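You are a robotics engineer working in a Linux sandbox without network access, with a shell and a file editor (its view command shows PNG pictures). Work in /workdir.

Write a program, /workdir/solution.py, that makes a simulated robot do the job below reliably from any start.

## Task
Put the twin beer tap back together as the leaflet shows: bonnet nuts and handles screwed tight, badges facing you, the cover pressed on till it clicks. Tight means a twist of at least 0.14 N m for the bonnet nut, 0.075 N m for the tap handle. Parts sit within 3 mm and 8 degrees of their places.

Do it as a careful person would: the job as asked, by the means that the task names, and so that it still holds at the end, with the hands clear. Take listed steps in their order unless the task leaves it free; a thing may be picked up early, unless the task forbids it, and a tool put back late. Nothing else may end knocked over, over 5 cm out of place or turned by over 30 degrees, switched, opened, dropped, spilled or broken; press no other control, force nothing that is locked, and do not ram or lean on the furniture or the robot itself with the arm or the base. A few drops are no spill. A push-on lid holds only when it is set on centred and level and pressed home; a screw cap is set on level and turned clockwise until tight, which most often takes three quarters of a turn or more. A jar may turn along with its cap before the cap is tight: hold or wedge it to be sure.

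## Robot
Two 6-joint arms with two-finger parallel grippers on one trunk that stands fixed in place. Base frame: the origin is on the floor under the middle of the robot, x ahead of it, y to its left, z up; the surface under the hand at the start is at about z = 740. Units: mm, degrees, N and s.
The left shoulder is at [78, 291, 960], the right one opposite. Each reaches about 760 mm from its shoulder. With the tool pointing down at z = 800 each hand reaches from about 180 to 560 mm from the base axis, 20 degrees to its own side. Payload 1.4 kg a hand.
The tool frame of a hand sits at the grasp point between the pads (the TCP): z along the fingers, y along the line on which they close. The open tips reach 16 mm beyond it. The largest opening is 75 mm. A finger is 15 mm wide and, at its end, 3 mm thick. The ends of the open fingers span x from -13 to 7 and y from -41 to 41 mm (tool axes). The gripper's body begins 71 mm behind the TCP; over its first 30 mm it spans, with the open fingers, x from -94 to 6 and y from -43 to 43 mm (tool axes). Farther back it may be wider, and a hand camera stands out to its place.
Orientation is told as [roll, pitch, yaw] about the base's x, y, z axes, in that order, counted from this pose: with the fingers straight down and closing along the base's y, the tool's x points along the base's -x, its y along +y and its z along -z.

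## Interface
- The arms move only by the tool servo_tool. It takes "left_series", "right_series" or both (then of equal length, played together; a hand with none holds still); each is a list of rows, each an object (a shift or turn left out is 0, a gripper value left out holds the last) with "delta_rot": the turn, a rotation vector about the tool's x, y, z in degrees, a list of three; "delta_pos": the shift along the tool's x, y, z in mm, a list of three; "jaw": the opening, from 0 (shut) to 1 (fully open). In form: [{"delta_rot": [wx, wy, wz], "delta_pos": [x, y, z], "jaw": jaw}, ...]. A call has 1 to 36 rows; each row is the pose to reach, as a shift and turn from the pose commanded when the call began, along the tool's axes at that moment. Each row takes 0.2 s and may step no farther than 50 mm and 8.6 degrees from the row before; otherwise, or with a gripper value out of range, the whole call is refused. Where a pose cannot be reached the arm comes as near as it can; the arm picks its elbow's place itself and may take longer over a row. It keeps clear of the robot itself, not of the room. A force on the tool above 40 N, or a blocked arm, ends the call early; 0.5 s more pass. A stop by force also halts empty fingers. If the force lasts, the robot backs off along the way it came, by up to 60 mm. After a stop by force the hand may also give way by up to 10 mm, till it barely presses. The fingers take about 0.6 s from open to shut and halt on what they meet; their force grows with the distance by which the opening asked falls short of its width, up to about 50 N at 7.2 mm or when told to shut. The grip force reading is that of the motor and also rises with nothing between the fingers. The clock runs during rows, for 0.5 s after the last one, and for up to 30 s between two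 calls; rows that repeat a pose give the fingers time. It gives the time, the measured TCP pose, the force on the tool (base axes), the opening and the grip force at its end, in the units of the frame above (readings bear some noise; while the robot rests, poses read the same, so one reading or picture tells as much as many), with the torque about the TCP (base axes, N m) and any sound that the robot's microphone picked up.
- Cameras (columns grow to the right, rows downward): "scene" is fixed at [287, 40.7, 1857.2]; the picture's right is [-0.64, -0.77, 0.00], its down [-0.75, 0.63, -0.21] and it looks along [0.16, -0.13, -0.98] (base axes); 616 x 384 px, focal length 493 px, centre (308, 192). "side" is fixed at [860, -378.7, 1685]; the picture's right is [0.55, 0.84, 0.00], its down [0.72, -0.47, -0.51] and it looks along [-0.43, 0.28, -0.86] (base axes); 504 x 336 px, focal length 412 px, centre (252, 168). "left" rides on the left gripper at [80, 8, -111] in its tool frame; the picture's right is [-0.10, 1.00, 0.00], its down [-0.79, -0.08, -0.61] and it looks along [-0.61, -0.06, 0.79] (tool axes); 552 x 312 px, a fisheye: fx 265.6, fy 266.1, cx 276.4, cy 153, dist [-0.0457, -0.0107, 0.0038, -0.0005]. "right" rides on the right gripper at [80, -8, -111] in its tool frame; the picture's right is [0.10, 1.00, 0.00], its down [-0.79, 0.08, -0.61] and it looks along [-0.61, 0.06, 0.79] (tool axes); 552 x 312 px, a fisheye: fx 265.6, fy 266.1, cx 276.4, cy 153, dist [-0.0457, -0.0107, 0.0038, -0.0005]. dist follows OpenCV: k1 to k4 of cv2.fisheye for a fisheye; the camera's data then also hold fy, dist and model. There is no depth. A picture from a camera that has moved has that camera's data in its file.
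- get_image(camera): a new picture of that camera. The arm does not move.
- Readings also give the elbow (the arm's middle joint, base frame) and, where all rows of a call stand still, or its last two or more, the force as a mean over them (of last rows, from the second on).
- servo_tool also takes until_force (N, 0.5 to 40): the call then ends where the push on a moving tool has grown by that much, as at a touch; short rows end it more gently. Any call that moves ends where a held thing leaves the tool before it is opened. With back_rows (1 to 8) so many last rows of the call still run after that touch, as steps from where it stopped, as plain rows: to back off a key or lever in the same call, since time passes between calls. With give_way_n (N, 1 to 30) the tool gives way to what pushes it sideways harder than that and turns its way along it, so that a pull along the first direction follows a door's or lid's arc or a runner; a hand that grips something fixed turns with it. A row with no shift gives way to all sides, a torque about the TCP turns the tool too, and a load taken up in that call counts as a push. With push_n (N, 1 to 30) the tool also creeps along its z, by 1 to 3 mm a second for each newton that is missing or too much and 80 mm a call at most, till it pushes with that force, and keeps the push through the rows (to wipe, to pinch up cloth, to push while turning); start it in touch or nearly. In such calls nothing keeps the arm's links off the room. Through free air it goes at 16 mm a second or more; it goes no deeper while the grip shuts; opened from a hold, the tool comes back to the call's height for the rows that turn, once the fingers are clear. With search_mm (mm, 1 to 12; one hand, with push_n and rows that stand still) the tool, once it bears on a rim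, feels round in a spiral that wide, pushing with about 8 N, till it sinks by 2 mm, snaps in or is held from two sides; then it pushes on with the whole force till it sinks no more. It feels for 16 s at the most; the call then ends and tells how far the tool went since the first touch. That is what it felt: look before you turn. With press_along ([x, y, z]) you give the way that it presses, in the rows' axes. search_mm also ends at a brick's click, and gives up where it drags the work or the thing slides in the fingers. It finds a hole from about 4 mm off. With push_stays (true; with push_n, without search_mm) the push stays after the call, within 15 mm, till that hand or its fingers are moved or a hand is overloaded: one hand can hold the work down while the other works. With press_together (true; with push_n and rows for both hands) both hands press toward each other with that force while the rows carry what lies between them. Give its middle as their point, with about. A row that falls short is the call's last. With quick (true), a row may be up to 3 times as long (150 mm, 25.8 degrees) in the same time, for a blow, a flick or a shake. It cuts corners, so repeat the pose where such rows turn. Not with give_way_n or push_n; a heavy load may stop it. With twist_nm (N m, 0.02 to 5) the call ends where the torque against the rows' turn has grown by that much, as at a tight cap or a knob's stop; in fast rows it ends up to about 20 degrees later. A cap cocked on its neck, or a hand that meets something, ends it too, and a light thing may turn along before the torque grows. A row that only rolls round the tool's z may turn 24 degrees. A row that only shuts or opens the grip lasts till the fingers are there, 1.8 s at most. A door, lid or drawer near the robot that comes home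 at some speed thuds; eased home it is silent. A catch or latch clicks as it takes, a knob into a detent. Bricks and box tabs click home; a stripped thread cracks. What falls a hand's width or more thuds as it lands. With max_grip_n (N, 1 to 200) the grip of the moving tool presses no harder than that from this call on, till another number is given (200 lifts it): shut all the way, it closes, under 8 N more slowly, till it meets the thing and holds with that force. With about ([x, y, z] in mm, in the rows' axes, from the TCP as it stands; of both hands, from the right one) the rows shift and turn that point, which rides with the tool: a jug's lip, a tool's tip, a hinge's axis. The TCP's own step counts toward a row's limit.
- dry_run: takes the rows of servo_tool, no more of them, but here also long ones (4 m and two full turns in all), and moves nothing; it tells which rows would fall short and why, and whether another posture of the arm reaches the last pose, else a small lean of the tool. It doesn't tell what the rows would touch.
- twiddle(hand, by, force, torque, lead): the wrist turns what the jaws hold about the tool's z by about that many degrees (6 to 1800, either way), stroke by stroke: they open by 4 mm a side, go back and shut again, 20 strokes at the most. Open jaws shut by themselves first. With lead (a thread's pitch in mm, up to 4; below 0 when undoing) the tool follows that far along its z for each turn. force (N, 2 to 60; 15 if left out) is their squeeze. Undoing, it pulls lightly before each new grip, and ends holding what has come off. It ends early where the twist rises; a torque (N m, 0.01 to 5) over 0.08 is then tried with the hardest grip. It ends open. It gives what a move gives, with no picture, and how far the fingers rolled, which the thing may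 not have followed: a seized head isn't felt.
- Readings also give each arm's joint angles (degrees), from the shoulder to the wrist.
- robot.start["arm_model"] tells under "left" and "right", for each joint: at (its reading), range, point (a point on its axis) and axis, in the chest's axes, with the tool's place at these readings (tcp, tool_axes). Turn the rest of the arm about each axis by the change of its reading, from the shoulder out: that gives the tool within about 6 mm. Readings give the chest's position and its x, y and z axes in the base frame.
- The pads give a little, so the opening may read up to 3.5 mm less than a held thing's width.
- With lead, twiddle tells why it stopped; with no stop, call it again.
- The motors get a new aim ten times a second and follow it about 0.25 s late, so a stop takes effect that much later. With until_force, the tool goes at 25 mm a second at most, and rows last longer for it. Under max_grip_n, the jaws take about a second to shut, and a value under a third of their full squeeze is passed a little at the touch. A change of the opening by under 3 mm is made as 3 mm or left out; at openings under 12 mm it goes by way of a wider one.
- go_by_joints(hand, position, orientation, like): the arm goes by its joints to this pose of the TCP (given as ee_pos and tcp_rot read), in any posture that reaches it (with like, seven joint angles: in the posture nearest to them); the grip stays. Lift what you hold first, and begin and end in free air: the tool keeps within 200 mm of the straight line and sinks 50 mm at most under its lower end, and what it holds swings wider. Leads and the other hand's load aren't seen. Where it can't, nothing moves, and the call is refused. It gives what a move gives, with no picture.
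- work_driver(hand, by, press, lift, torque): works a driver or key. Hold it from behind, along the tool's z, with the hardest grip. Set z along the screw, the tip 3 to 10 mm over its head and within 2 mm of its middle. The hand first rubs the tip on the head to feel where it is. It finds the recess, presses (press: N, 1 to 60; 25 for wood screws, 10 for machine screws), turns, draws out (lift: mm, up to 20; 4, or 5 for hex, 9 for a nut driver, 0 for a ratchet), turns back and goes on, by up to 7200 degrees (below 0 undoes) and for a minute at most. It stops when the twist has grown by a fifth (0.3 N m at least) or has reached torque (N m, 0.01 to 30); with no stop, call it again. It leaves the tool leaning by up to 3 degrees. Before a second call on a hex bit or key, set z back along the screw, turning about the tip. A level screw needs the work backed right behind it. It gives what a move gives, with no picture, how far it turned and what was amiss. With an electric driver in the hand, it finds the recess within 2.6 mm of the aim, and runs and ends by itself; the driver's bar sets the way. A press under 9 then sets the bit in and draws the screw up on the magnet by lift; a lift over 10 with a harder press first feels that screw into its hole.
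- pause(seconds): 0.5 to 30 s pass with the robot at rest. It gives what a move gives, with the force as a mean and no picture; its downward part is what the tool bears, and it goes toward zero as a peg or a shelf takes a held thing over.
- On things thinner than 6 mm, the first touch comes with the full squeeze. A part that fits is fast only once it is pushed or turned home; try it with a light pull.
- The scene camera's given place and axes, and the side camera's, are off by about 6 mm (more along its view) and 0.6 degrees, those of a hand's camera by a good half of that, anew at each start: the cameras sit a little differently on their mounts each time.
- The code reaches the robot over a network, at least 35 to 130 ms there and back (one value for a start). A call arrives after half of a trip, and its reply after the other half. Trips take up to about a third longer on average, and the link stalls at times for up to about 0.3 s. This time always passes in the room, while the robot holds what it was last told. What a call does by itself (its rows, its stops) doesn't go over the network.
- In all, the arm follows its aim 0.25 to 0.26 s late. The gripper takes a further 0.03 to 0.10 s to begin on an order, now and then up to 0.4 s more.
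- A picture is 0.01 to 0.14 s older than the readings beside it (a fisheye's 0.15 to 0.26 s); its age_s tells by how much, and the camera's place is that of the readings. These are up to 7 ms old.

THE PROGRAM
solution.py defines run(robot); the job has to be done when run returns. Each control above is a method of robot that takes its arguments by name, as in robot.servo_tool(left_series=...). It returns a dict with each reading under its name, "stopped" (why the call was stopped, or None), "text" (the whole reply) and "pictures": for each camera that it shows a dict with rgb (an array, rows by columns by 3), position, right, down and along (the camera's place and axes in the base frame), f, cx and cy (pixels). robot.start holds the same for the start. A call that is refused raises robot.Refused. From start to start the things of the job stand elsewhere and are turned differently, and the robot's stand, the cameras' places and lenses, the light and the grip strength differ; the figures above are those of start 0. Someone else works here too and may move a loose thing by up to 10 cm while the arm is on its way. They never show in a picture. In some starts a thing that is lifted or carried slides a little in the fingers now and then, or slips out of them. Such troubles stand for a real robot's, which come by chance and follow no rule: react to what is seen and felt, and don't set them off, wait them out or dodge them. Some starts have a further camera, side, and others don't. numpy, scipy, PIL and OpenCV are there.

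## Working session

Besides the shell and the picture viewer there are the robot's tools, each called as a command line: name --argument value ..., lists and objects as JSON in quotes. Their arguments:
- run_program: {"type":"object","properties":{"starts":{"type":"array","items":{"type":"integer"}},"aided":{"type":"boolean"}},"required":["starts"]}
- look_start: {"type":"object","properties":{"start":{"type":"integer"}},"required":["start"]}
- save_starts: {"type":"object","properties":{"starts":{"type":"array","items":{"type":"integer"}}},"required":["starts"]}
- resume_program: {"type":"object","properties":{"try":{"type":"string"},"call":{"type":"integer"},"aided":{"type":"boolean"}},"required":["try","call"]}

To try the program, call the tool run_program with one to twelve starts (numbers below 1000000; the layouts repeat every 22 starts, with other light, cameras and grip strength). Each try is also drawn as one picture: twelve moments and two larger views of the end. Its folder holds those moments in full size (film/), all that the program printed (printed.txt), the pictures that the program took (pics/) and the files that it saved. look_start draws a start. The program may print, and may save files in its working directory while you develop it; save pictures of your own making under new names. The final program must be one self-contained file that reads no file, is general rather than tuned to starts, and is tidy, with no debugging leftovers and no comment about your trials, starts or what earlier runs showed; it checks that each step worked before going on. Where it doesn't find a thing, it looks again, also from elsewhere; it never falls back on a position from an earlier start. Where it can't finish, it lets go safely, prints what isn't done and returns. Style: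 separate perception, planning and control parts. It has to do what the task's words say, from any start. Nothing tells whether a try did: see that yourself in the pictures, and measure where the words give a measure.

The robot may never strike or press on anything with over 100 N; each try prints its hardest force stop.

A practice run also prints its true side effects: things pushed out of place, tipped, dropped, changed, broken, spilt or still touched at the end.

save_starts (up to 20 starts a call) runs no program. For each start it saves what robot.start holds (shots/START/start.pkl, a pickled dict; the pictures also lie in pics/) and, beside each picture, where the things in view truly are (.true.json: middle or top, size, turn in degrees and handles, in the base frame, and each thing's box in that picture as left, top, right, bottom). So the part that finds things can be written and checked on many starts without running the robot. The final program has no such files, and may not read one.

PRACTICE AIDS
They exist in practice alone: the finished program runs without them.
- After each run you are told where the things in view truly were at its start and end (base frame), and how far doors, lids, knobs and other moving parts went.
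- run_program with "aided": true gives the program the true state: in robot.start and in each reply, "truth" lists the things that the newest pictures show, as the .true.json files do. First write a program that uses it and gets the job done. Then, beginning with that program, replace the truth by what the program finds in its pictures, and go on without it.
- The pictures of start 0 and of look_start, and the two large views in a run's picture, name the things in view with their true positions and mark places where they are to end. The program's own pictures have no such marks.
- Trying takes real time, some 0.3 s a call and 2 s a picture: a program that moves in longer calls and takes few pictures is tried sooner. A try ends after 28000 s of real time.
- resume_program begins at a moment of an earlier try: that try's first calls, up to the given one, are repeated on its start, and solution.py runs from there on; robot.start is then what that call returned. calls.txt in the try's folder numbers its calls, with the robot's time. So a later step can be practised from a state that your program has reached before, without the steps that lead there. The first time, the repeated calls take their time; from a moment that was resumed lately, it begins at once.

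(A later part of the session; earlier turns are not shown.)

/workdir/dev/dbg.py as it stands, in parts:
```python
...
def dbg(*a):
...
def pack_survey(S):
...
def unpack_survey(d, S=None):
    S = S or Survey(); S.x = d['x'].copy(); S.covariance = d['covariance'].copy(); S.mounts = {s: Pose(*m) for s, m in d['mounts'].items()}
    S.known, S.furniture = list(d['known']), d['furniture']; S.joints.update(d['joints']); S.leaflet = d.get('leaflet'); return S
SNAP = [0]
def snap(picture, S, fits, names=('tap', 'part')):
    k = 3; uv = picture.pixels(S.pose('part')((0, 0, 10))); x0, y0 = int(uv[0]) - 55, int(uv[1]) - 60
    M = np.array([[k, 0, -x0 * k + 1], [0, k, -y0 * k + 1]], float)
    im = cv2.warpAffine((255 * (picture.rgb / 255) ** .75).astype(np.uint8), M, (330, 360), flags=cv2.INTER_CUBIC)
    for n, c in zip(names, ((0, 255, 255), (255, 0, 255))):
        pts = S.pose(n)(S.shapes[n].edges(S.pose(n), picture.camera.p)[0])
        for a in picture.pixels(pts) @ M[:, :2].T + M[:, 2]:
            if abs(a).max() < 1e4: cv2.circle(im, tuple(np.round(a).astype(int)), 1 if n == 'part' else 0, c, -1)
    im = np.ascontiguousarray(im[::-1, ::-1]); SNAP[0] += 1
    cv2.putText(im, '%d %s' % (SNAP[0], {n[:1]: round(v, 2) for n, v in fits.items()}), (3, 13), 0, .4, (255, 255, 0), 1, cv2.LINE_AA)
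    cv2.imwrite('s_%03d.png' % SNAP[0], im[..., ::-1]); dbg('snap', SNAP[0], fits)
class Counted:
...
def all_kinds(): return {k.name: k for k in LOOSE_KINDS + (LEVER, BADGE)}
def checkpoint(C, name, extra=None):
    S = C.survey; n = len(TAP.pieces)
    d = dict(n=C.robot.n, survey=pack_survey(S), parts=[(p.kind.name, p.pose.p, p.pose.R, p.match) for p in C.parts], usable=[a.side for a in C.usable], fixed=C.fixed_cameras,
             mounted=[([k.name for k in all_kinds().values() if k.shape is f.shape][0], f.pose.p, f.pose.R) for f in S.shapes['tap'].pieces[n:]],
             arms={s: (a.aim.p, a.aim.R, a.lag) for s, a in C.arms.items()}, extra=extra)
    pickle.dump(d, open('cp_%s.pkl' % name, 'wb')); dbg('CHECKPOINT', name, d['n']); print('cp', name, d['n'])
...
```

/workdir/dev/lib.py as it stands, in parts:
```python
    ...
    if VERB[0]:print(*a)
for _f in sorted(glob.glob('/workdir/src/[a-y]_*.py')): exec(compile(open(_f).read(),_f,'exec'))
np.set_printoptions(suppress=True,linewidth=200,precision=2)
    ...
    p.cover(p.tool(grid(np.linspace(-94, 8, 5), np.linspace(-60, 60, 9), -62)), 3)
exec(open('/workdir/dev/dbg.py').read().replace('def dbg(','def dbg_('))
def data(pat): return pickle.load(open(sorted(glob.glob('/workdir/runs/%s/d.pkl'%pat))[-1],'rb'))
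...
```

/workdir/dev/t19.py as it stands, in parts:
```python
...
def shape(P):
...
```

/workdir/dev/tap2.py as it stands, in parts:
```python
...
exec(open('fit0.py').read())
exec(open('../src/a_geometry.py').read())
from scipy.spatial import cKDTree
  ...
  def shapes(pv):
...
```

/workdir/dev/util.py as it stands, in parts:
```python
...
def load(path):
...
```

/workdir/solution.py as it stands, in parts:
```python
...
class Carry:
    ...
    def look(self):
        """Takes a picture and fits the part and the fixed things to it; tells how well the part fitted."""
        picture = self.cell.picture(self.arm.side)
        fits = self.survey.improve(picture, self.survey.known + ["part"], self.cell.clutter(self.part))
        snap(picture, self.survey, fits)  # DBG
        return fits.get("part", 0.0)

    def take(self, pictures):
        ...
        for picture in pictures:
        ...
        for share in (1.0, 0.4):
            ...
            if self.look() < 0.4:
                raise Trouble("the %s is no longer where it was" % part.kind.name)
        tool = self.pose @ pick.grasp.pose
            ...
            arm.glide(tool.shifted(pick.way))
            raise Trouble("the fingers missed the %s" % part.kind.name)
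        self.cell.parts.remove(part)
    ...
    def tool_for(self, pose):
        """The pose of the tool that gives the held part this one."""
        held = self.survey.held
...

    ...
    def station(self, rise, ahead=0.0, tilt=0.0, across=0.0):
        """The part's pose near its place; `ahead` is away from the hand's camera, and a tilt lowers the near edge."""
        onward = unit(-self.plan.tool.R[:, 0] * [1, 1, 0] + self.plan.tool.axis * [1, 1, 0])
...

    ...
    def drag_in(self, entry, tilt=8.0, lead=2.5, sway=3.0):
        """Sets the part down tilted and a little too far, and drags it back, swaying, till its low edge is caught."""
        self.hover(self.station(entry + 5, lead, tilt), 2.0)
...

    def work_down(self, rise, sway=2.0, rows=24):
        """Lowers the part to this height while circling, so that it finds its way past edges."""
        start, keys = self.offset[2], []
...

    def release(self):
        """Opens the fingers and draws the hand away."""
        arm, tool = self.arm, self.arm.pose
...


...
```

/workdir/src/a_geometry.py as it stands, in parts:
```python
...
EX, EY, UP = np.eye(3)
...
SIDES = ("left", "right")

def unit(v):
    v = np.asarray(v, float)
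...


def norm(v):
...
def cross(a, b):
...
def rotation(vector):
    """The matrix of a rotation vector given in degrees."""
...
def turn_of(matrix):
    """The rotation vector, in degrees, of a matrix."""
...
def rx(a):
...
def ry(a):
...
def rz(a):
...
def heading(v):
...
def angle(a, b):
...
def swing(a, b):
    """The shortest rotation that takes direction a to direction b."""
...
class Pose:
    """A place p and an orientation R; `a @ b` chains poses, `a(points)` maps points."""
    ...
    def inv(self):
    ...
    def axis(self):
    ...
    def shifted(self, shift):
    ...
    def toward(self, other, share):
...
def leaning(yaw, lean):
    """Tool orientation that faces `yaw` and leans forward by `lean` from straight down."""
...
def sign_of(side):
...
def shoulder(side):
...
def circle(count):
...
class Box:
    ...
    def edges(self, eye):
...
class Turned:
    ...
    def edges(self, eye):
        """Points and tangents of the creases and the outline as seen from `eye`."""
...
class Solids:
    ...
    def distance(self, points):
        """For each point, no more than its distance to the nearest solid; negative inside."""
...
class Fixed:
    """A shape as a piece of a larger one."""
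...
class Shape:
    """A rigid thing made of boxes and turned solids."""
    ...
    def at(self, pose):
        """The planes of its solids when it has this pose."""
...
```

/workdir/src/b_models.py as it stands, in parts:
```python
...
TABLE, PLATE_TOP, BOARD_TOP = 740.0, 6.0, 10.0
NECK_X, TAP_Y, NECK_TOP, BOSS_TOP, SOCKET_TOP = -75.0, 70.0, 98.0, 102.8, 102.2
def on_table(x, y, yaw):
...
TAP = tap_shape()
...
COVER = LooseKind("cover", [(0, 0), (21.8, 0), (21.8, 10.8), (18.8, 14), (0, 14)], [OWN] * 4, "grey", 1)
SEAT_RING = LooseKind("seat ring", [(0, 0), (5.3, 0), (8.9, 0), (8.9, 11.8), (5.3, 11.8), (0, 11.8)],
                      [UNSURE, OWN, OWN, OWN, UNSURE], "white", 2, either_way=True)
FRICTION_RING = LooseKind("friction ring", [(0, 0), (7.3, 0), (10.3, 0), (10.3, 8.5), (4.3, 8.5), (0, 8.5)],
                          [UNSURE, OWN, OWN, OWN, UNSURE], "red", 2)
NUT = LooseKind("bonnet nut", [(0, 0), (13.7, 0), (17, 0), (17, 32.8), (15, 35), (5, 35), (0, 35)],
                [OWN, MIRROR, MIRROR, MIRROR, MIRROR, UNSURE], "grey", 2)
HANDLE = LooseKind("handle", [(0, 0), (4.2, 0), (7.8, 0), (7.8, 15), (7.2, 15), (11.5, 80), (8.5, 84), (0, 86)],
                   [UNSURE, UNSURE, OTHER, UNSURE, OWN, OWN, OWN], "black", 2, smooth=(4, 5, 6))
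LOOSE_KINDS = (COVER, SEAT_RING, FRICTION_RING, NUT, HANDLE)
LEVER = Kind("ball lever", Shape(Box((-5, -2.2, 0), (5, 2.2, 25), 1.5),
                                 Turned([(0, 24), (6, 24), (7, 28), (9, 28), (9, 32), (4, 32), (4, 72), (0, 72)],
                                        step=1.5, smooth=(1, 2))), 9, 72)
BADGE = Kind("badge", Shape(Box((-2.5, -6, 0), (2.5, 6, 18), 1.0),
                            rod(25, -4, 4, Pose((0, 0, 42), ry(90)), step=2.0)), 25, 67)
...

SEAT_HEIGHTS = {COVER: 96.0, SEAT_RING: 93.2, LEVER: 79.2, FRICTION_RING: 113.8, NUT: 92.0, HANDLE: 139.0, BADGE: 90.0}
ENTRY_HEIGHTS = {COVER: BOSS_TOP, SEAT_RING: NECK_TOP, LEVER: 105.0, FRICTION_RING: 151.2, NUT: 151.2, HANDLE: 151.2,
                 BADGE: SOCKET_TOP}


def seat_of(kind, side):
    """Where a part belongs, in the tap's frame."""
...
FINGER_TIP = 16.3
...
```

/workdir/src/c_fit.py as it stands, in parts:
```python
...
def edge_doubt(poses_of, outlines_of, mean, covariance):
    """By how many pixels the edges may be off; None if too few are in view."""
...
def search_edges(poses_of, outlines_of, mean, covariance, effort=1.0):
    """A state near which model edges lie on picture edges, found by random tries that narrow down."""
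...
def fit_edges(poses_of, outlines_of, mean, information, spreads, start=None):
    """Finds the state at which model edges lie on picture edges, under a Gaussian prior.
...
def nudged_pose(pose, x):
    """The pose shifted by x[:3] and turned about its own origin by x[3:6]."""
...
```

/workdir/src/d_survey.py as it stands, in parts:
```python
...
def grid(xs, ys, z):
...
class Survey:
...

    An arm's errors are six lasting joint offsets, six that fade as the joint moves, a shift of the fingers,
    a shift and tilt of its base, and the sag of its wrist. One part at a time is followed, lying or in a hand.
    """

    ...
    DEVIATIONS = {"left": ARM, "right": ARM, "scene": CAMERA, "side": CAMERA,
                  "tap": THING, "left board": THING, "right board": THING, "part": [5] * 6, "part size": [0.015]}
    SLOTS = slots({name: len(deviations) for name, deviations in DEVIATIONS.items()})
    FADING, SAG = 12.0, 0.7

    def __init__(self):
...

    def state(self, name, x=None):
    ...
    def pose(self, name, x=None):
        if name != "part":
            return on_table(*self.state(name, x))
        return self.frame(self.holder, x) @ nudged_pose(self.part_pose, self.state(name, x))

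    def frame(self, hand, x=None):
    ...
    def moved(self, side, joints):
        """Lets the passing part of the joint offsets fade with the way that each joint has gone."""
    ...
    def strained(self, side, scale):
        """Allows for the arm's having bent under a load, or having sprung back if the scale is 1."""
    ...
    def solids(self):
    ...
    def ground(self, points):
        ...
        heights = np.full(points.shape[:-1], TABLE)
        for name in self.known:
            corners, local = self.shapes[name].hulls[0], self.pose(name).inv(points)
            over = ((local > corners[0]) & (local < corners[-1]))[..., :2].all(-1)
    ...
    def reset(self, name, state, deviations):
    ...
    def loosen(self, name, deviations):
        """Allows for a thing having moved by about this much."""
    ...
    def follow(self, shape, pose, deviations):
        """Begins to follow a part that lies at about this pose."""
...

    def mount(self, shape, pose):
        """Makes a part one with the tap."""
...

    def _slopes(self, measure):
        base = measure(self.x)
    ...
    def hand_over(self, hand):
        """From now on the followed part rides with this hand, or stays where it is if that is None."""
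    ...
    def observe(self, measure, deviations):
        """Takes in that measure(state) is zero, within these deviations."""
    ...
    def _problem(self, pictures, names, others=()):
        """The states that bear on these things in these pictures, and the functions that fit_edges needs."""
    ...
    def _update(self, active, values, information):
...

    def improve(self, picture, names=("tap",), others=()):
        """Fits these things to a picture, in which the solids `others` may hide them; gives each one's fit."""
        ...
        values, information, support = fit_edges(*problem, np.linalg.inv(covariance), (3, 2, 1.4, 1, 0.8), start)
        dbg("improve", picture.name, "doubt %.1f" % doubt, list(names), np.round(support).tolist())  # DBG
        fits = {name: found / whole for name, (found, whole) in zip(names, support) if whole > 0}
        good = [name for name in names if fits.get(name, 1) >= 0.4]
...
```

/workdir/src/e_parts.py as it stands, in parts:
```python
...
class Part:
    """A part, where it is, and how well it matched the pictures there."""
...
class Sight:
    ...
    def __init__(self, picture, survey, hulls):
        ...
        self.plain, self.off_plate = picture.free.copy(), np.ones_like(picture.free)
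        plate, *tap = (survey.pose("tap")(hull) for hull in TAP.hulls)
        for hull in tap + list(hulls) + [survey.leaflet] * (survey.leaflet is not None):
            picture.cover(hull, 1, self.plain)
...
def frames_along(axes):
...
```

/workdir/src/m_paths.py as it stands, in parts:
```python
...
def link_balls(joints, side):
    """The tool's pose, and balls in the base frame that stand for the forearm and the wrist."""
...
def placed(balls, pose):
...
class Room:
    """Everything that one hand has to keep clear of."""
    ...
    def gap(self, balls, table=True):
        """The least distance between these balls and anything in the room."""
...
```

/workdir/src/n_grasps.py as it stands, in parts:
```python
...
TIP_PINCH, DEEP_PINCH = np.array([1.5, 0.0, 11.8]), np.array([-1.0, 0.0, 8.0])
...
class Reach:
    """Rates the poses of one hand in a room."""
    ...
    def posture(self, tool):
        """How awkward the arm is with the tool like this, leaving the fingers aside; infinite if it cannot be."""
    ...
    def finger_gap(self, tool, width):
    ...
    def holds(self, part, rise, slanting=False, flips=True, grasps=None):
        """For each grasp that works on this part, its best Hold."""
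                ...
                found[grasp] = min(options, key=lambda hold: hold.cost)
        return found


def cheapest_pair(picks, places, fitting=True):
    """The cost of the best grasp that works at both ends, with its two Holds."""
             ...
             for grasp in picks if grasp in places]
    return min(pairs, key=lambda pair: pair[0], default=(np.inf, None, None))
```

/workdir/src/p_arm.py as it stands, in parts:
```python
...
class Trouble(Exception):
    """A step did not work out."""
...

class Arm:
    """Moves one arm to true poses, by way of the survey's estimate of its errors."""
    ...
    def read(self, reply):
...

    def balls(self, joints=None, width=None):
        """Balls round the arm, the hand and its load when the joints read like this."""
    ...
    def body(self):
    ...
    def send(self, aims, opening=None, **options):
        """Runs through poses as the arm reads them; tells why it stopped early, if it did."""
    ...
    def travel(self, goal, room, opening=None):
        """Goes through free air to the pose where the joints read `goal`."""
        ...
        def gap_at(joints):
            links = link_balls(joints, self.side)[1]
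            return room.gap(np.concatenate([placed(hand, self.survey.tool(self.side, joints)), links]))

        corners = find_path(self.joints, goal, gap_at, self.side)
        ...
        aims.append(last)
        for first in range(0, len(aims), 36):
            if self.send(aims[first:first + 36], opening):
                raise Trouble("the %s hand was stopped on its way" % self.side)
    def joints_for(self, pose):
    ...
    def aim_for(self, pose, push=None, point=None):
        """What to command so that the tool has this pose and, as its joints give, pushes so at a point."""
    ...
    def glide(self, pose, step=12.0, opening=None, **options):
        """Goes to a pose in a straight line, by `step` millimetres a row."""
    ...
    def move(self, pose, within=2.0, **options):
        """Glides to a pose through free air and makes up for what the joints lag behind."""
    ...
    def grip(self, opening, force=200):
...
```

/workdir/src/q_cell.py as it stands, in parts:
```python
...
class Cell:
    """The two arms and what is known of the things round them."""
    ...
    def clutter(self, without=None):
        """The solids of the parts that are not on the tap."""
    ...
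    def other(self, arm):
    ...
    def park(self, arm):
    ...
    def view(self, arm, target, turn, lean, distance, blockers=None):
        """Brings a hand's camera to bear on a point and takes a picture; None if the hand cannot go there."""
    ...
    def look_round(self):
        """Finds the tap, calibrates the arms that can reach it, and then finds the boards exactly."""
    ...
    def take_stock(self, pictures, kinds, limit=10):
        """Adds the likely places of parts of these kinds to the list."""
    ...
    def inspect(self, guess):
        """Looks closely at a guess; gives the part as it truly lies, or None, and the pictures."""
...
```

```bash
cd /workdir && cat > dev/ed.py <<'EOF'
def sub(f,a,b):
    f='/workdir/src/'+f if '/' not in f else f
    s=open(f).read(); assert s.count(a)==1,(f,s.count(a),a); open(f,'w').write(s.replace(a,b))
def cut(f,a,b,new):
    "replace from a up to (not including) b; b None = to the end"
    f='/workdir/src/'+f if '/' not in f else f
    s=open(f).read(); assert s.count(a)==1,(f,s.count(a),a); i=s.index(a); j=len(s) if b is None else s.index(b,i); open(f,'w').write(s[:i]+new+s[j:])
EOF
cd dev && python - <<'EOF'
from ed import *
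f='b_models.py'
sub(f,'''HANDLE: 139.0, BADGE: 90.0}''','''HANDLE: 139.0, BADGE: 86.5}''')
sub(f,'''ENTRY_HEIGHTS = {COVER: BOSS_TOP, SEAT_RING: NECK_TOP, LEVER: 105.0, FRICTION_RING: 151.2, NUT: 151.2, HANDLE: 151.2,
                 BADGE: SOCKET_TOP}
''','''STEM_TOP, BALL = SEAT_HEIGHTS[LEVER] + LEVER.height, np.array([0.0, 0.0, 29.0])
ENTRY_HEIGHTS = {COVER: BOSS_TOP, SEAT_RING: NECK_TOP, LEVER: SEAT_HEIGHTS[SEAT_RING] + SEAT_RING.height,
                 FRICTION_RING: STEM_TOP, NUT: STEM_TOP, HANDLE: STEM_TOP, BADGE: SOCKET_TOP}
THREAD_LENGTH, THREAD_PITCH = 4.2, 1.4
''')
f='d_survey.py'
sub(f,'''"part": [5] * 6, "part size": [0.015]}''','''"part": [5] * 6, "part size": [0.015],
                  "left lever": [1, 1], "right lever": [1, 1]}''')
sub(f,'''    a shift and tilt of its base, and the sag of its wrist. One part at a time is followed, lying or in a hand.
''','''    a shift and tilt of its base, and the sag of its wrist. A lever in the tap may tilt about its ball.
    One part at a time is followed, lying or in a hand.
''')
sub(f,'''        if name != "part":
            return on_table(*self.state(name, x))
        return self.frame(self.holder, x) @ nudged_pose(self.part_pose, self.state(name, x))
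''','''        state = self.state(name, x)
        if name == "part":
            return self.frame(self.holder, x) @ nudged_pose(self.part_pose, state)
        if name.endswith("lever"):
            seat = seat_of(LEVER, name.split()[0])
            return self.pose("tap", x) @ seat.turned(ry(state[0]) @ rx(state[1]), seat(BALL))
        return on_table(*state)
''')
sub(f,'''        for name in self.known:
            corners, local''','''        for name in (name for name in self.known if not name.endswith("lever")):
            corners, local''')
cut(f,'    def mount(self, shape, pose):','    def _slopes','''    def mount(self, kind, side):
        """Makes a part one with the tap."""
        seat, lever = seat_of(kind, side), side + " lever"
        if kind is LEVER:
            self.shapes[lever] = kind.shape
            self.reset(lever, 0, [5, 1])
        elif kind is HANDLE:
            self.shapes[lever] = Shape(*LEVER.shape.pieces, Fixed(kind.shape, seat_of(LEVER, side).inv @ seat))
        else:
            self.shapes["tap"] = Shape(*self.shapes["tap"].pieces, Fixed(kind.shape, seat))

''')
cut(f,'    def improve(self','        dbg("improve"','''    def _fit(self, picture, names, others):
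        """The states that bear on the picture, their best values and information, and each thing's fit."""
        active, problem, covariance = self._problem([picture], names, others)
        doubt = edge_doubt(*problem, covariance)
        if doubt is None:
            return None, {}
        start = search_edges(*problem, covariance) if doubt > 3 else None
        values, information, support = fit_edges(*problem, np.linalg.inv(covariance), (3, 2, 1.4, 1, 0.8), start)
''')
cut(f,'        fits = {name: found / whole',None,'''        return (active, values, information), {name: found / whole for name, (found, whole) in zip(names, support) if whole > 0}

    def improve(self, picture, names=("tap",), others=()):
        """Fits these things to a picture, in which the solids `others` may hide them; gives each one's fit."""
        if picture.name in SIDES:
            self.moved(picture.name, picture.joints)
        estimate, fits = self._fit(picture, names, others)
        good = [name for name in names if fits.get(name, 1) >= 0.4]
        if len(good) < len(names):
            return {**fits, **(self.improve(picture, good, others) if good else {})}
        if estimate:
            self._update(*estimate)
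            self.place(picture)
        return fits

    def allow_for_slide(self, picture):
        """Loosens the held part's pose if it fits a picture clearly better elsewhere between the fingers."""
        kept, fits = self.covariance.copy(), []
        for _ in range(2):
            fits.append(self._fit(picture, ["part"], ())[1].get("part", 0.0))
            if len(fits) == 1:
                self.loosen("part", self.SLIDE)
        dbg("slide?", np.array(fits))  # DBG
        if fits[1] < fits[0] + 0.05:
            self.covariance = kept
''')
sub(f,'''    FADING, SAG = 12.0, 0.7
''','''    FADING, SAG, SLIDE = 12.0, 0.7, [4, 0.3, 4, 1, 8, 1]
''')
sub(f,'''        kept, fits = self.covariance.copy(), []
        for _ in range(2):
            fits.append(self._fit(picture, ["part"], ())[1].get("part", 0.0))
            if len(fits) == 1:
                self.loosen("part", self.SLIDE)
        dbg("slide?", np.array(fits))  # DBG
        if fits[1] < fits[0] + 0.05:
''','''        kept, firm = self.covariance.copy(), self._fit(picture, ["part"], ())[1].get("part", 0.0)
        self.loosen("part", self.SLIDE)
        loose = self._fit(picture, ["part"], ())[1].get("part", 0.0)
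        dbg("slide?", firm, loose)  # DBG
        if loose < firm + 0.05:
''')
f='e_parts.py'
sub(f,'''        plate, *tap = (survey.pose("tap")(hull) for hull in TAP.hulls)
''','''        plate, *tap = (survey.pose(name)(hull) for name in survey.known if not name.endswith("board")
                       for hull in survey.shapes[name].hulls)
''')
f='p_arm.py'
sub(f,'''            links = link_balls(joints, self.side)[1]
            return room.gap(np.concatenate([placed(hand, self.survey.tool(self.side, joints)), links]))
''','''            balls = np.concatenate([placed(hand, self.survey.tool(self.side, joints)), link_balls(joints, self.side)[1]])
            return min(room.gap(balls), (balls[:, 2] - balls[:, 3]).min() - TABLE - NUT.height + 10)
''')
f='n_grasps.py'
sub(f,'''def cheapest_pair(''','''    def from_above(self, place, pinch, width, sweep):
        """The cost and pose of the best tool that has its point `pinch` at a place and can turn to and fro about it."""
        options = [(np.inf, None)]
        for lean, turn in itertools.product(range(0, 61, 5), range(-60, 61, 15)):
            tool = Pose(place, leaning(heading(place - shoulder(self.side)) + turn, lean)) @ Pose(-pinch)
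            poses = [tool.turned(rz(a), place) for a in np.linspace(sweep / 2, -sweep / 2, 5 if sweep else 1)]
            cost = lean / 40
            for pose in poses + [poses[0].shifted(45 * UP)]:
                if cost < min(options, key=first)[0]:
                    cost = max(cost, lean / 40 + self.posture(pose)) if self.finger_gap(pose, width) > 0.8 else np.inf
            options.append((cost, tool))
        return min(options, key=first)


def cheapest_pair(''')
sub(f,'''        return found


    def from_above''','''        return found

    def from_above''')
sub(f,'''key=lambda pair: pair[0], default=(np.inf, None, None))
''','''key=first, default=(np.inf, None, None))


class Routes:
    """The ways to take one part and set it elsewhere. A route is a cost and the Holds at its two ends."""

    def __init__(self, survey, sides, room, part):
        self.survey, self.room, self.part = survey, room, part
        self.reaches = [Reach(survey, side, room) for side in sides]
        self.picks = [reach.holds(part, 45, slanting=part.kind in LOOSE_KINDS) for reach in self.reaches]

    def to(self, pose, rise, fitting=True):
        goal = Part(self.part.kind, pose)
        return min((cheapest_pair(picks, reach.holds(goal, rise, flips=False, grasps=picks), fitting)
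                    for reach, picks in zip(self.reaches, self.picks)), key=first)

    def to_seat(self, side):
        kind = self.part.kind
        return self.to(self.survey.pose("tap") @ seat_of(kind, side), ENTRY_HEIGHTS[kind] - SEAT_HEIGHTS[kind] + 15)

    def to_table(self, side):
        """The best route to a free spot, and an attitude, from which the part is easier to take to its seat."""
        seat = (self.survey.pose("tap") @ seat_of(self.part.kind, side)).p
        hand = min((reach.side for reach in self.reaches), key=lambda hand: norm(seat - shoulder(hand)))
        routes = [(np.inf, None, None)]
        for rank, spot in enumerate(free_spots(self.survey, self.room, self.part.kind, hand)):
            for extra, pose in rest_choices(self.part.kind, spot, hand):
                cost, pick, place = self.to(pose, 35, fitting=False)
                routes.append((cost + extra + 0.3 * rank, pick, place))
        return min(routes, key=first)


def free_spots(survey, room, kind, hand, count=4):
    """Points on the bare table, with room round them, where this hand works at ease."""
    points = np.array(grid(np.arange(230.0, 560, 15), np.arange(-560.0, 560, 15), TABLE))
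    gaps = room.solids.distance(points + 3 * UP) - kind.height / 2
    offsets = points[:, :2] - shoulder(hand)[:2]
    costs = np.abs(np.linalg.norm(offsets, axis=1) - 370) / 100 + np.abs(points[:, 1]) / 600 + 60 / np.maximum(gaps, 1)
    costs[gaps < 25] = np.inf
    spots = []
    while len(spots) < count and costs.min() < np.inf:
        spots.append(points[np.argmin(costs)])
        costs[np.linalg.norm(points - spots[-1], axis=1) < 70] = np.inf
    return spots


def rest_choices(kind, spot, hand):
    """(extra cost, pose) of a part that stands at a spot, or lies there with its top toward the hand's shoulder."""
    frames = frames_along(np.array([rz(turn) @ unit((shoulder(hand) - spot) * [1, 1, 0]) for turn in (0, 25, -25)]))
    lying = [(1.5 + 0.3 * bool(k), Pose(spot + kind.radius * UP - R[:, 2] * kind.height / 2, R)) for k, R in enumerate(frames)]
    return [(0.0, Pose(spot))] * (kind is not HANDLE) + lying * (kind is not COVER)
''')
sub('a_geometry.py','''def unit(v):''','''def first(items):
    return items[0]


def unit(v):''')
sub('p_arm.py','''        for first in range(0, len(aims), 36):
            if self.send(aims[first:first + 36], opening):''','''        for start in range(0, len(aims), 36):
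            if self.send(aims[start:start + 36], opening):''')
f='q_cell.py'
open('/workdir/src/'+f,'a').write('''
    def search(self, kind, places):
        """Looks for parts of one kind anew, with the fixed cameras and with the hands' cameras turned on these places."""
        pictures = []
        for place in places:
            arm = min(self.usable, key=lambda arm: norm(place - shoulder(arm.side)))
            self.park(self.other(arm))
            for turn in (-25, 25):
                views = (self.view(arm, place, turn, lean, distance) for distance in (300, 370, 450) for lean in (10, 20, 0, 35))
                pictures += itertools.islice(filter(None, views), 1)
        for arm in self.arms.values():
            self.park(arm)
        pictures += [self.picture(camera) for camera in self.fixed_cameras]
        for picture in pictures:
            self.survey.improve(picture, self.survey.known, self.clutter())
        self.take_stock(pictures, [kind])

    def find(self, kind, side, wanted, lost_at=None):
        """A part for the seat on this side, of which `wanted` are still loose, with close pictures of it."""
        tap = self.survey.pose("tap")
        rounds = [[], [tap((-170, y, 0)) for y in (250, 0, -250)], [tap((60, y, 0)) for y in (330, 110, -110, -330)],
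                  [tap((x, y, 0)) for x in (-280, -40) for y in (450, 150, -150, -450)]]
        if lost_at is not None:
            rounds[0] = [lost_at * [1, 1, 0] + TABLE * UP]
        for places in rounds:
            if places:
                self.search(kind, places)
            for _ in range(4):
                guesses = sorted((part for part in self.parts if part.kind is kind), key=lambda part: -part.match)
                guesses = [guess for guess in guesses[:wanted] if guess.match > guesses[0].match - 0.25]
                if guesses:
                    part, pictures = self.inspect(max(guesses, key=lambda guess: tap.inv(guess.middle)[1] * sign_of(side)))
                    if part:
                        return part, pictures
        raise Hopeless("no %s could be found" % kind.name)
''')
sub('p_arm.py','''class Arm:''','''class Hopeless(Trouble):
    """Another try would not help."""


class Arm:''')
EOF
cat > ../src/r_carry.py <<'EOF'


# ----------------------------------------------------------------------------
# Control: taking a part, carrying it and setting it in place
# ----------------------------------------------------------------------------

class Carry:
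    """One part on its way, from the grasp to the release. Heights are those of its foot over its place."""

    def __init__(self, cell, part, pick, place):
        self.cell, self.survey, self.arm = cell, cell.survey, cell.arms[pick.side]
        self.part, self.kind, self.pick, self.place = part, part.kind, pick, place
        self.target = self.survey.pose("tap").inv @ place.tool @ place.grasp.pose.inv
        self.aside = np.zeros(3)

    @property
    def pose(self):
        return self.survey.pose("part")

    @property
    def holding(self):
        return self.survey.holder is not None and self.arm.width > self.pick.grasp.width - 4.5

    def look(self):
        """Takes a picture and fits the part and the fixed things to it; tells how well the part fitted."""
        picture = self.cell.picture(self.arm.side)
        if self.survey.holder:
            if not self.holding:
                raise Trouble("the %s slipped out of the fingers" % self.kind.name)
            self.survey.allow_for_slide(picture)
        fits = self.survey.improve(picture, self.survey.known + ["part"], self.cell.clutter(self.part))
        snap(picture, self.survey, fits)  # DBG
        rep(self)  # DBG
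        return fits.get("part", 0.0)

    def approach(self, pictures):
        """Brings the open fingers round the part, checking on the way that it is still there."""
        arm, survey, pick, part = self.arm, self.survey, self.pick, self.part
        frame = pick.tool @ pick.grasp.pose.inv
        if part.kind not in LOOSE_KINDS:
            survey.follow(part.kind.shape, frame, [2, 2, 0.5, 2, 2, 2])
        else:
            survey.follow(part.kind.shape, frame, [3, 3, 0.4, 1, 1, 6] if part.still else [3, 3, 2, 5, 5, 5])
        for picture in pictures:
            survey.improve(picture, ["part"], self.cell.clutter(part))
        self.cell.park(self.cell.other(arm))
        arm.travel(arm.joints_for(pick.tool.shifted(pick.way)), self.cell.room(arm), pick.opening)
        for share in (1.0, 0.4):
            arm.move((self.pose @ pick.grasp.pose).shifted(share * pick.way), within=3)
            if self.look() < 0.4:
                raise Trouble("the %s is no longer where it was" % part.kind.name)
        tool = self.pose @ pick.grasp.pose
        arm.move(tool.shifted(0.1 * pick.way), within=1.0)
        arm.glide(tool, step=3)
        return tool

    def take(self, pictures):
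        arm, survey, grasp, kind = self.arm, self.survey, self.pick.grasp, self.kind
        tool = self.approach(pictures)
        arm.grip(0)
        dbg("gripped", arm.width, grasp.width)  # DBG
        if not -3.0 < arm.width - grasp.width < 2.5:
            arm.grip(self.pick.opening)
            arm.glide(tool.shifted(self.pick.way))
            raise Trouble("the fingers missed the %s" % kind.name)
        self.cell.parts.remove(self.part)
        survey.loosen("part", np.r_[np.abs(tool.R[:, 1]) * 3 + 0.5, [5 if kind is BADGE else 2] * 3])
        survey.hand_over(arm.side)
        survey.observe(lambda x: nudged_pose(survey.part_pose, survey.state("part", x))(grasp.centred)[:, 1],
                       [0.1] * len(grasp.centred))
        heights = np.linspace(0, kind.height, 5)
        arm.load = placed(np.array([(0, 0, z, kind.radius + 1) for z in heights]), survey.held)
        arm.glide(tool.shifted(self.pick.way))
        self.look()

    def tool_for(self, pose):
        """The pose of the tool that gives the held part this one."""
        held = self.survey.held
        if self.kind not in LOOSE_KINDS:
            return pose @ held.inv
        R = swing(self.place.tool.R @ held.axis, pose.axis) @ self.place.tool.R
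        return Pose(pose.p - R @ held.p, R)

    @property
    def seat(self):
        return self.survey.pose("tap") @ self.target

    @property
    def height(self):
        return self.pose.p[2] - self.seat.p[2]

    def station(self, height, ahead=0.0, tilt=0.0, across=0.0):
        """The part's pose near its place; `ahead` is away from the hand's camera, and a tilt lowers the near edge."""
        onward = unit((self.place.tool.axis - self.place.tool.R[:, 0]) * [1, 1, 0])
        sideways = cross(UP, onward)
        shift = self.aside + height * UP + ahead * onward + across * sideways
        return self.seat.shifted(shift).turned(rotation(-tilt * sideways))

    def bring(self):
        self.arm.travel(self.arm.joints_for(self.tool_for(self.station(self.place.way[2]))), self.cell.room(self.arm))
        self.look()

    def hover(self, *station, within=1.2):
        """Holds the part at a station in free air, looking until the pictures agree."""
        for _ in range(3):
            self.arm.move(self.tool_for(self.station(*station)))
            self.look()
            if norm((self.pose.p - self.station(*station).p) * [1, 1, 0.4]) < within:
                break

    def stroke(self, keys):
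        """Runs through (rows, pose of the part, downward push) in one go, and looks where the part has got to."""
        aims = [self.arm.aim]
        for rows, pose, push in keys:
            start, goal = aims[-1], self.arm.aim_for(self.tool_for(pose), -push * UP, pose.p)
            aims += [start.toward(goal, (k + 1) / rows) for k in range(rows)]
        self.arm.send(aims[1:])
        self.survey.strained(self.arm.side, 2)
        self.look()

    def drag_in(self, edge, tilt, lead, sway=3.0):
        """Sets the part down tilted and a little too far, and drags it back, swaying, till its low edge is caught."""
        self.hover(edge + 5, lead, tilt, within=2.0)
        keys = [(4, self.station(edge - 3, lead, tilt), 0.0)]
        for k, share in enumerate(np.minimum(np.arange(1, 9) / 6, 1)):
            keys.append((2, self.station(edge - 3 - share, lead - (lead + 2.5) * share, tilt, sway * (-1) ** k), 3 * share))
        for k, share in enumerate(np.linspace(1, 0, 7)):
            keys.append((2, self.station(edge - 4, -2.5 * share, tilt * max(0, 1.2 * share - 0.2), sway * share * (-1) ** k), 3.0))
        self.stroke(keys)

    def work_down(self, height, sway=2.0, rows=24):
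        """Lowers the part to this height while circling, so that it finds its way past edges."""
        start, keys = self.height, []
        for k in range(1, rows + 1):
            ahead, across, _ = circle(6)[k % 6] * sway * min(1.0, (rows - k) / 6)
            keys.append((1, self.station(start + (height - start) * min(1.0, 1.5 * k / rows), ahead, 0, across), 0.0))
        self.stroke(keys)

    def pass_edge(self, edge, tilt):
        """Gets the part's foot past an edge at this height; with a tilt below zero the part goes over it as a cap."""
        for lead in (2.5, 3.5, 1.5, 4.5, 2.5, 0.5):
            dbg("TRY edge", self.kind.name, lead)  # DBG
            self.drag_in(edge, tilt, lead)
            if edge - 2.3 < self.height < edge - 0.8 or edge > 8 and self.height > edge - 2.3:
                self.work_down(max(edge - 7, -1), 1.5, 18)
            if self.height < edge - 2.3:
                return
            self.survey.strained(self.arm.side, 1)
        raise Trouble("the %s does not go into its place" % self.kind.name)

    def lower(self, height, slack):
        """Works the part down till it is within `slack` of this height."""
        for deeper, sway in ((1, 2), (4, 3), (7, 3), (7, 4)):
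            dbg("TRY lower", self.kind.name, height, deeper)  # DBG
            self.work_down(height - deeper, sway)
            if self.height < height + slack:
                return
        raise Trouble("the %s does not go down" % self.kind.name)

    def insert(self, side):
        """Sets the part on its seat, or on the start of its thread."""
        kind, survey = self.kind, self.survey
        edge = ENTRY_HEIGHTS[kind] - SEAT_HEIGHTS[kind]
        if kind in (FRICTION_RING, NUT, HANDLE):
            top = (0, 0, LEVER.height)
            self.aside = (survey.pose(side + " lever")(top) - (survey.pose("tap") @ seat_of(LEVER, side))(top)) * [1, 1, 0]
        if kind is FRICTION_RING:
            self.hover(edge + 4)
            self.lower(edge - 9, 4.0)
            self.aside = np.zeros(3)
            self.lower(2.0, 2.5)
        elif kind is NUT:
            self.aside *= 0.5
            self.hover(edge - kind.height + 7)
            self.lower(edge - kind.height - 4, 3.0)
            self.aside = np.zeros(3)
            self.hover(THREAD_LENGTH + 6)
            self.lower(THREAD_LENGTH - 2, 3.5)
        else:
            self.pass_edge(edge, {COVER: -5.0, HANDLE: -8.0}.get(kind, 8.0))
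            if kind in (LEVER, HANDLE, BADGE):
                self.aside = np.zeros(3)
                self.lower(THREAD_LENGTH if kind is HANDLE else 0.0, 2.5)

    def set_down(self):
        """Lowers the part on to the table."""
        self.hover(6.0, within=2.5)
        self.arm.glide(self.tool_for(self.station(0.5)), step=3)

    def release(self):
        """Opens the fingers and draws the hand away."""
        arm, tool = self.arm, self.arm.pose
        self.survey.hand_over(None)
        arm.grip(self.place.opening)
        arm.load = np.zeros((0, 4))
        upright_handle = self.kind is HANDLE and self.pose.axis[2] > 0.7
        arm.glide(tool.shifted(-50 * tool.axis if upright_handle else self.place.way))
        self.survey.strained(arm.side, 1)
        self.survey.loosen("part", [1, 1, 1.5, 3, 3, 3])
EOF
cat > ../src/s_fasten.py <<'EOF'


# ----------------------------------------------------------------------------
# Control: pressing and screwing
# ----------------------------------------------------------------------------

class Fastening:
    """A hand that comes from above to a part which already sits on the tap."""

    def __init__(self, cell, kind, side):
        self.cell, self.survey, self.kind, self.side = cell, cell.survey, kind, side
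        self.arm = self.R = self.pinch = self.grip_height = self.sweep = None

    @property
    def seat(self):
        return self.survey.pose("tap") @ seat_of(self.kind, self.side)

    def tool(self, height, turn=0.0):
        """The tool's pose at a part that is this high over its seat."""
        return Pose(self.seat((0, 0, self.grip_height + height)), rz(turn) @ self.R) @ Pose(-self.pinch)

    def look(self):
        picture = self.cell.picture(self.arm.side)
        fits = self.survey.improve(picture, self.survey.known + ["part"], self.cell.clutter())
        snap(picture, self.survey, fits)  # DBG
        rep(self)  # DBG
        return fits.get("part", 0.0)

    def come(self, grip_height, pinch, opening, sweeps):
        """Chooses the hand, its pose and the width of its strokes, and brings it to just above the part."""
        cell, survey = self.cell, self.survey
        self.grip_height, self.pinch = grip_height, pinch
        room, place = Room(survey.solids() + cell.clutter()), self.seat((0, 0, grip_height))
        options = [(cost + 0.4 * rank, tool, arm, sweep) for rank, sweep in enumerate(sweeps) for arm in cell.usable
                   for cost, tool in [Reach(survey, arm.side, room).from_above(place, pinch, opening, sweep)]]
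        cost, tool, self.arm, self.sweep = min(options, key=first)
        dbg("from above", cost, self.arm.side, self.sweep, tool and angle(tool.axis, -UP))  # DBG
        if cost == np.inf:
            raise Hopeless("no hand can come to the %s from above" % self.kind.name)
        self.R = tool.R
        cell.park(cell.other(self.arm))
        room = Room(room.solids.list + self.kind.shape.at(survey.pose("part")), cell.other(self.arm).body())
        self.arm.travel(self.arm.joints_for(self.tool(45, self.sweep / 2)), room, opening)
        for height in (40, 15):
            self.arm.move(self.tool(height, self.sweep / 2))
            fit = self.look()
        if fit < 0.4:
            raise Trouble("the %s is not on its place" % self.kind.name)

    def press(self):
        """Presses on the part with shut fingertips till it clicks."""
        self.come(self.kind.height, np.array([1.0, 0.0, FINGER_TIP]), 0, [0])
        arm = self.arm
        for spot in (np.zeros(3), *(9 * circle(3))):
            arm.move(self.tool(7).shifted(spot), within=1.2)
            arm.glide(self.tool(0).shifted(spot), step=2)
            top, clicked = self.seat((0, 0, self.grip_height)) + spot, False
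            for force in (4, 8, 12, 16, 20, 24, 28, 32):
                aim = arm.aim_for(self.tool(0).shifted(spot), -force * UP, top)
                stopped = arm.send([arm.aim.toward(aim, share) for share in (0.4, 0.8, 1.0)])
                clicked = arm.heard("snap") or arm.heard("click")
                if clicked or stopped:
                    break
            arm.glide(self.tool(0).shifted(spot), step=6)
            arm.glide(self.tool(20).shifted(spot))
            self.survey.strained(arm.side, 1)
            if clicked:
                return
        raise Trouble("the %s did not click" % self.kind.name)

    def arc(self, start, end, height, sink=0.0):
        shares = np.linspace(0, 1, math.ceil(abs(end - start) / 7) + 1)
        return [self.arm.aim_for(self.tool(height - sink * share, start + share * (end - start))) for share in shares]

    @property
    def turn(self):
        """How far the tool stands turned from the middle of its stroke."""
        return turn_of(self.arm.pose.R @ self.R.T)[2]

    def screw(self):
        """Turns the part clockwise, stroke by stroke, till it resists with well over the twist that is asked."""
        grip_height, width, force = (21, 33.0, 30) if self.kind is NUT else (70, 22.5, 20)
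        opening = width + 12
        self.come(grip_height, DEEP_PINCH, opening, (120, 90, 60, 36))
        arm, half = self.arm, self.sweep / 2
        turned, running, tight = 0.0, [], False
        arm.move(self.tool(THREAD_LENGTH, half), within=1.5)
        while not tight and turned < 2200:
            height = max(0.0, THREAD_LENGTH - THREAD_PITCH * turned / 360)
            arm.grip(0, force)
            if abs(arm.width - width) > 3:
                break
            stopped = arm.send(self.arc(half, -half, height, 1.5), twist_nm=0.2)
            turned += half - self.turn
            usual = np.median(running) if len(running) > 2 else 0.08
            running.append(arm.torque[2])
            dbg("STROKE", turned, arm.torque[2], arm.width, bool(stopped))  # DBG
            if stopped or arm.torque[2] > usual + 0.12:
                tight = self.resists(height, opening, force, usual + 0.15)
            self.go_back(half, height, opening)
            if len(running) % 3 == 0:
                self.survey.loosen("part", [0.3, 0.3, 1.5, 1, 1, 1])
                self.look()
        arm.glide(self.tool(45, half))
        if not tight:
            raise Trouble("the %s did not come tight" % self.kind.name)
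        return turned

    def go_back(self, end, height, opening):
        start = self.turn
        self.arm.grip(opening)
        self.arm.send(self.arc(start, end, height))

    def resists(self, height, opening, force, torque):
        """Takes a new grip and turns in short steps; tells whether the part held against this torque."""
        arm, half = self.arm, self.sweep / 2
        self.go_back(half, height, opening)
        arm.grip(0, force)
        felt = []
        for start in half - 9.0 * np.arange(4):
            arm.send(self.arc(start, start - 9, height))
            felt.append(arm.torque[2])
        dbg("RESISTS", np.array(felt), torque)  # DBG
        return max(felt) > torque
EOF
cat > ../src/t_job.py <<'EOF'


# ----------------------------------------------------------------------------
# The job
# ----------------------------------------------------------------------------

STEPS = [(COVER, "left")] + [(kind, side) for kind in (SEAT_RING, LEVER, FRICTION_RING, NUT, HANDLE, BADGE) for side in SIDES]


class Job:
    """Works through the leaflet's steps."""

    def __init__(self, cell):
        self.cell, self.survey = cell, cell.survey
        self.steps, self.carry, self.lost_at = list(STEPS), None, None

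    def choose_route(self, part, side, may_rest):
        """The Holds for the part's next move, and whether that move ends on its seat."""
        cell = self.cell
        routes = Routes(self.survey, [arm.side for arm in cell.usable], Room(self.survey.solids() + cell.clutter(part)), part)
        direct = routes.to_seat(side)
        dbg("direct", direct[0], direct[1] and (direct[1].side, angle(direct[1].tool.axis, -UP), angle(direct[2].tool.axis, -UP)))  # DBG
        if part.kind in LOOSE_KINDS and direct[0] > (3.0 if may_rest else 99.0):
            cost, pick, place = routes.to_table(side)
            dbg("to table", cost)  # DBG
            if cost < np.inf:
                return pick, place, False
        if direct[0] == np.inf:
            raise Trouble("no hand can take the %s from where it lies" % part.kind.name)
        return direct[1], direct[2], True

    def move_part(self, kind, side, may_rest):
        """Moves a part on to its seat, or else to a better spot on the table; tells whether it is on its seat."""
        wanted = sum(other is kind for other, _ in self.steps)
        part, pictures = self.cell.find(kind, side, wanted, self.lost_at)
        self.lost_at = None
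        pick, place, seated = self.choose_route(part, side, may_rest)
        self.carry = carry = Carry(self.cell, part, pick, place)
        carry.take(pictures)
        carry.bring()
        if seated:
            carry.insert(side)
        else:
            carry.set_down()
        carry.release()
        if not seated:
            self.cell.parts.append(Part(kind, carry.pose))
        return seated

    def let_go(self):
        """After a mishap: sets down what is still held, and notes where to look for the part."""
        carry, cell = self.carry, self.cell
        if carry is None:
            return
        arm = carry.arm
        self.lost_at, self.carry = carry.pose.p, None
        if carry.holding:
            self.lost_at = self.lay_down(carry)
        self.survey.hand_over(None)
        arm.load = np.zeros((0, 4))
        if carry.part in cell.parts and carry.kind in LOOSE_KINDS:
            cell.parts.remove(carry.part)
        arm.grip(max(arm.width, carry.pick.opening))
        arm.glide(arm.pose.shifted(25 * UP))

    def lay_down(self, carry):
        """Takes the held part to a free spot on the table, turned as it is; gives that spot."""
        arm, room = carry.arm, self.cell.room(carry.arm)
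        arm.glide(arm.pose.shifted(UP * max(0.0, carry.place.way[2] - carry.height)))
        for spot in free_spots(self.survey, room, carry.kind, arm.side):
            R = leaning(heading(spot - shoulder(arm.side)), min(angle(arm.pose.axis, -UP), 40))
            lowest = (np.concatenate(carry.kind.shape.hulls) @ (R @ self.survey.held.R).T + R @ self.survey.held.p)[:, 2].min()
            tool = Pose(spot + UP * max(2 - lowest, 22), R)
            try:
                arm.travel(arm.joints_for(tool.shifted(50 * UP)), room)
            except Trouble:
                continue
            arm.glide(tool, step=6)
            return spot
        return carry.pose.p

    def fit(self, kind, side):
        """Does one step of the leaflet, trying again after mishaps."""
        rests = 0
        for attempt in range(8):
            try:
                if not self.move_part(kind, side, rests < 1):
                    rests += 1
                    continue
                self.fasten(kind, side)
                return
            except Trouble as trouble:
                dbg("TROUBLE", kind.name, side, trouble)  # DBG
                self.let_go()
                if isinstance(trouble, Hopeless) or attempt == 7:
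                    raise

    def fasten(self, kind, side):
        survey, carry = self.survey, self.carry
        if kind in (FRICTION_RING, NUT, HANDLE):
            survey.loosen(side + " lever", [4, 0.5])
        carry.look()
        if kind is COVER:
            Fastening(self.cell, kind, side).press()
        elif kind in (NUT, HANDLE):
            Fastening(self.cell, kind, side).screw()
        survey.mount(kind, side)
        self.carry = None

    def work(self):
        while self.steps:
            dbg("STEP", self.steps[0][0].name, self.steps[0][1])  # DBG
            self.fit(*self.steps[0])
            del self.steps[0]
            checkpoint(self, len(self.steps))  # DBG
EOF
cat > ../src/z_run.py <<'EOF'


def run(robot):
    robot = Counted(robot)  # DBG
    cell = Cell(robot)
    job = Job(cell)
    try:
        cell.look_round()
        checkpoint(job, len(job.steps))  # DBG
        job.work()
    except (Trouble, robot.Refused) as trouble:
        print("Stopped: %s." % trouble)
        print("Not done: %s." % ", ".join(kind.name if kind is COVER else "%s %s" % (side, kind.name) for kind, side in job.steps))
    for arm in cell.arms.values():
        try:
            cell.park(arm)
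        except (Trouble, robot.Refused) as trouble:
            print("The %s hand could not be parked: %s." % (arm.side, trouble))
EOF
python - <<'EOF'
from ed import *
sub('p_arm.py','''    def balls(self, joints=None''','''    def heard(self, sound):
        return any(sound in line for line in self.reply["text"].splitlines() if "heard" in line)

    def balls(self, joints=None''')
f='/workdir/dev/dbg.py'
cut(f,'def checkpoint(',None,'''def checkpoint(J, name):
    C = J.cell; S = C.survey
    d = dict(n=C.robot.n, survey=pack_survey(S), parts=[(p.kind.name, p.pose.p, p.pose.R, p.match) for p in C.parts], usable=[a.side for a in C.usable], fixed=C.fixed_cameras,
             steps=[(k.name, s) for k, s in J.steps], arms={s: (a.aim.p, a.aim.R, a.lag) for s, a in C.arms.items()})
    pickle.dump(d, open('cp_%s.pkl' % name, 'wb')); dbg('CHECKPOINT', name, 'call', d['n'], 'real %.0f cpu %.0f' % (time.time() - T0, time.process_time()))
T0 = time.time()
def restore(robot, path):
    d = pickle.load(open('/workdir/runs/' + path, 'rb')); C = Cell(Counted(robot, d['n'])); S = C.survey; K = all_kinds(); J = Job(C)
    C.parts = [Part(K[n], Pose(p, R), m) for n, p, R, m in d['parts']]; C.usable = [C.arms[s] for s in d['usable']]; C.fixed_cameras = d['fixed']
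    J.steps = [(K[n], s) for n, s in d['steps']]
    for step in STEPS:
        if step not in J.steps: S.mount(*step)
    unpack_survey(d['survey'], S)
    for s, (p, R, lag) in d['arms'].items(): C.arms[s].aim, C.arms[s].lag = Pose(p, R), lag
    return J
TRUE_NAMES = {'cover': 'manifold cover', 'handle': 'tap handle'}
def true_of(C, kind, near):
    T = [t for t in getattr(C.robot, 'truth', []) if TRUE_NAMES.get(kind.name, kind.name) in t['name']]
    return min(T, key=lambda t: norm(np.array(t['centre']) - near), default={'centre': None})
def rep(K):
    C = K.cell; S = C.survey; P = S.pose('part'); mid = P((0, 0, K.kind.height / 2)); t = true_of(C, K.kind, mid); off = S.pose('tap').R.T @ (P.p - K.seat.p)
    dbg('T', SNAP[0], K.kind.name[:6], 'H' if S.holder else '-', 'fit %.2f' % LAST[0].get('part', 0), 'off', off.round(1), 'tilt', round(angle(P.axis, UP)), 'F', K.arm.force.round(0).astype(int),
        *(('true', round(t['foot_top_z'][0] - K.seat.p[2], 1), 't%d' % t['tilt'], 'e-t', (mid - t['centre']).round(0).astype(int)) if t['centre'] else ()),
        *[(n[0], S.state(n).round(0).astype(int).tolist()) for n in S.known if 'lever' in n])
''')
sub(f,"SNAP = [0]\n","SNAP = [0]; LAST = [{}]\n")
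sub(f,"; dbg('snap', SNAP[0], fits)","; LAST[0] = fits")
sub(f,"S.x = d['x'].copy(); S.covariance = d['covariance'].copy();","n = len(d['x']); S.x[:n] = d['x']; S.covariance[:n, :n] = d['covariance'];")
sub(f,"    for n, c in zip(names, ((0, 255, 255), (255, 0, 255))):","    for n, c in [('tap', (0, 255, 255)), ('part', (255, 0, 255))] + [(n, (255, 255, 0)) for n in S.known if 'lever' in n]:")
EOF
cat > log.sh <<'EOF'
#!/bin/bash
# log.sh [run prefix] [regex]: log without improve/send lines
f=$(ls -d /workdir/runs/$1* | tail -1); grep -E "${2:-^[A-Z]|^direct|^to table|^from above|^gripped|^inspect}" $f/log.txt | cut -c1-${3:-170}
EOF
cd ..; dev/build.sh; python - <<'EOF'
import ast,sys
try:
    import pyflakes; print('pyflakes ok')
except ImportError: print('no pyflakes')
EOF
```

```text
2444 solution.py
no pyflakes
```

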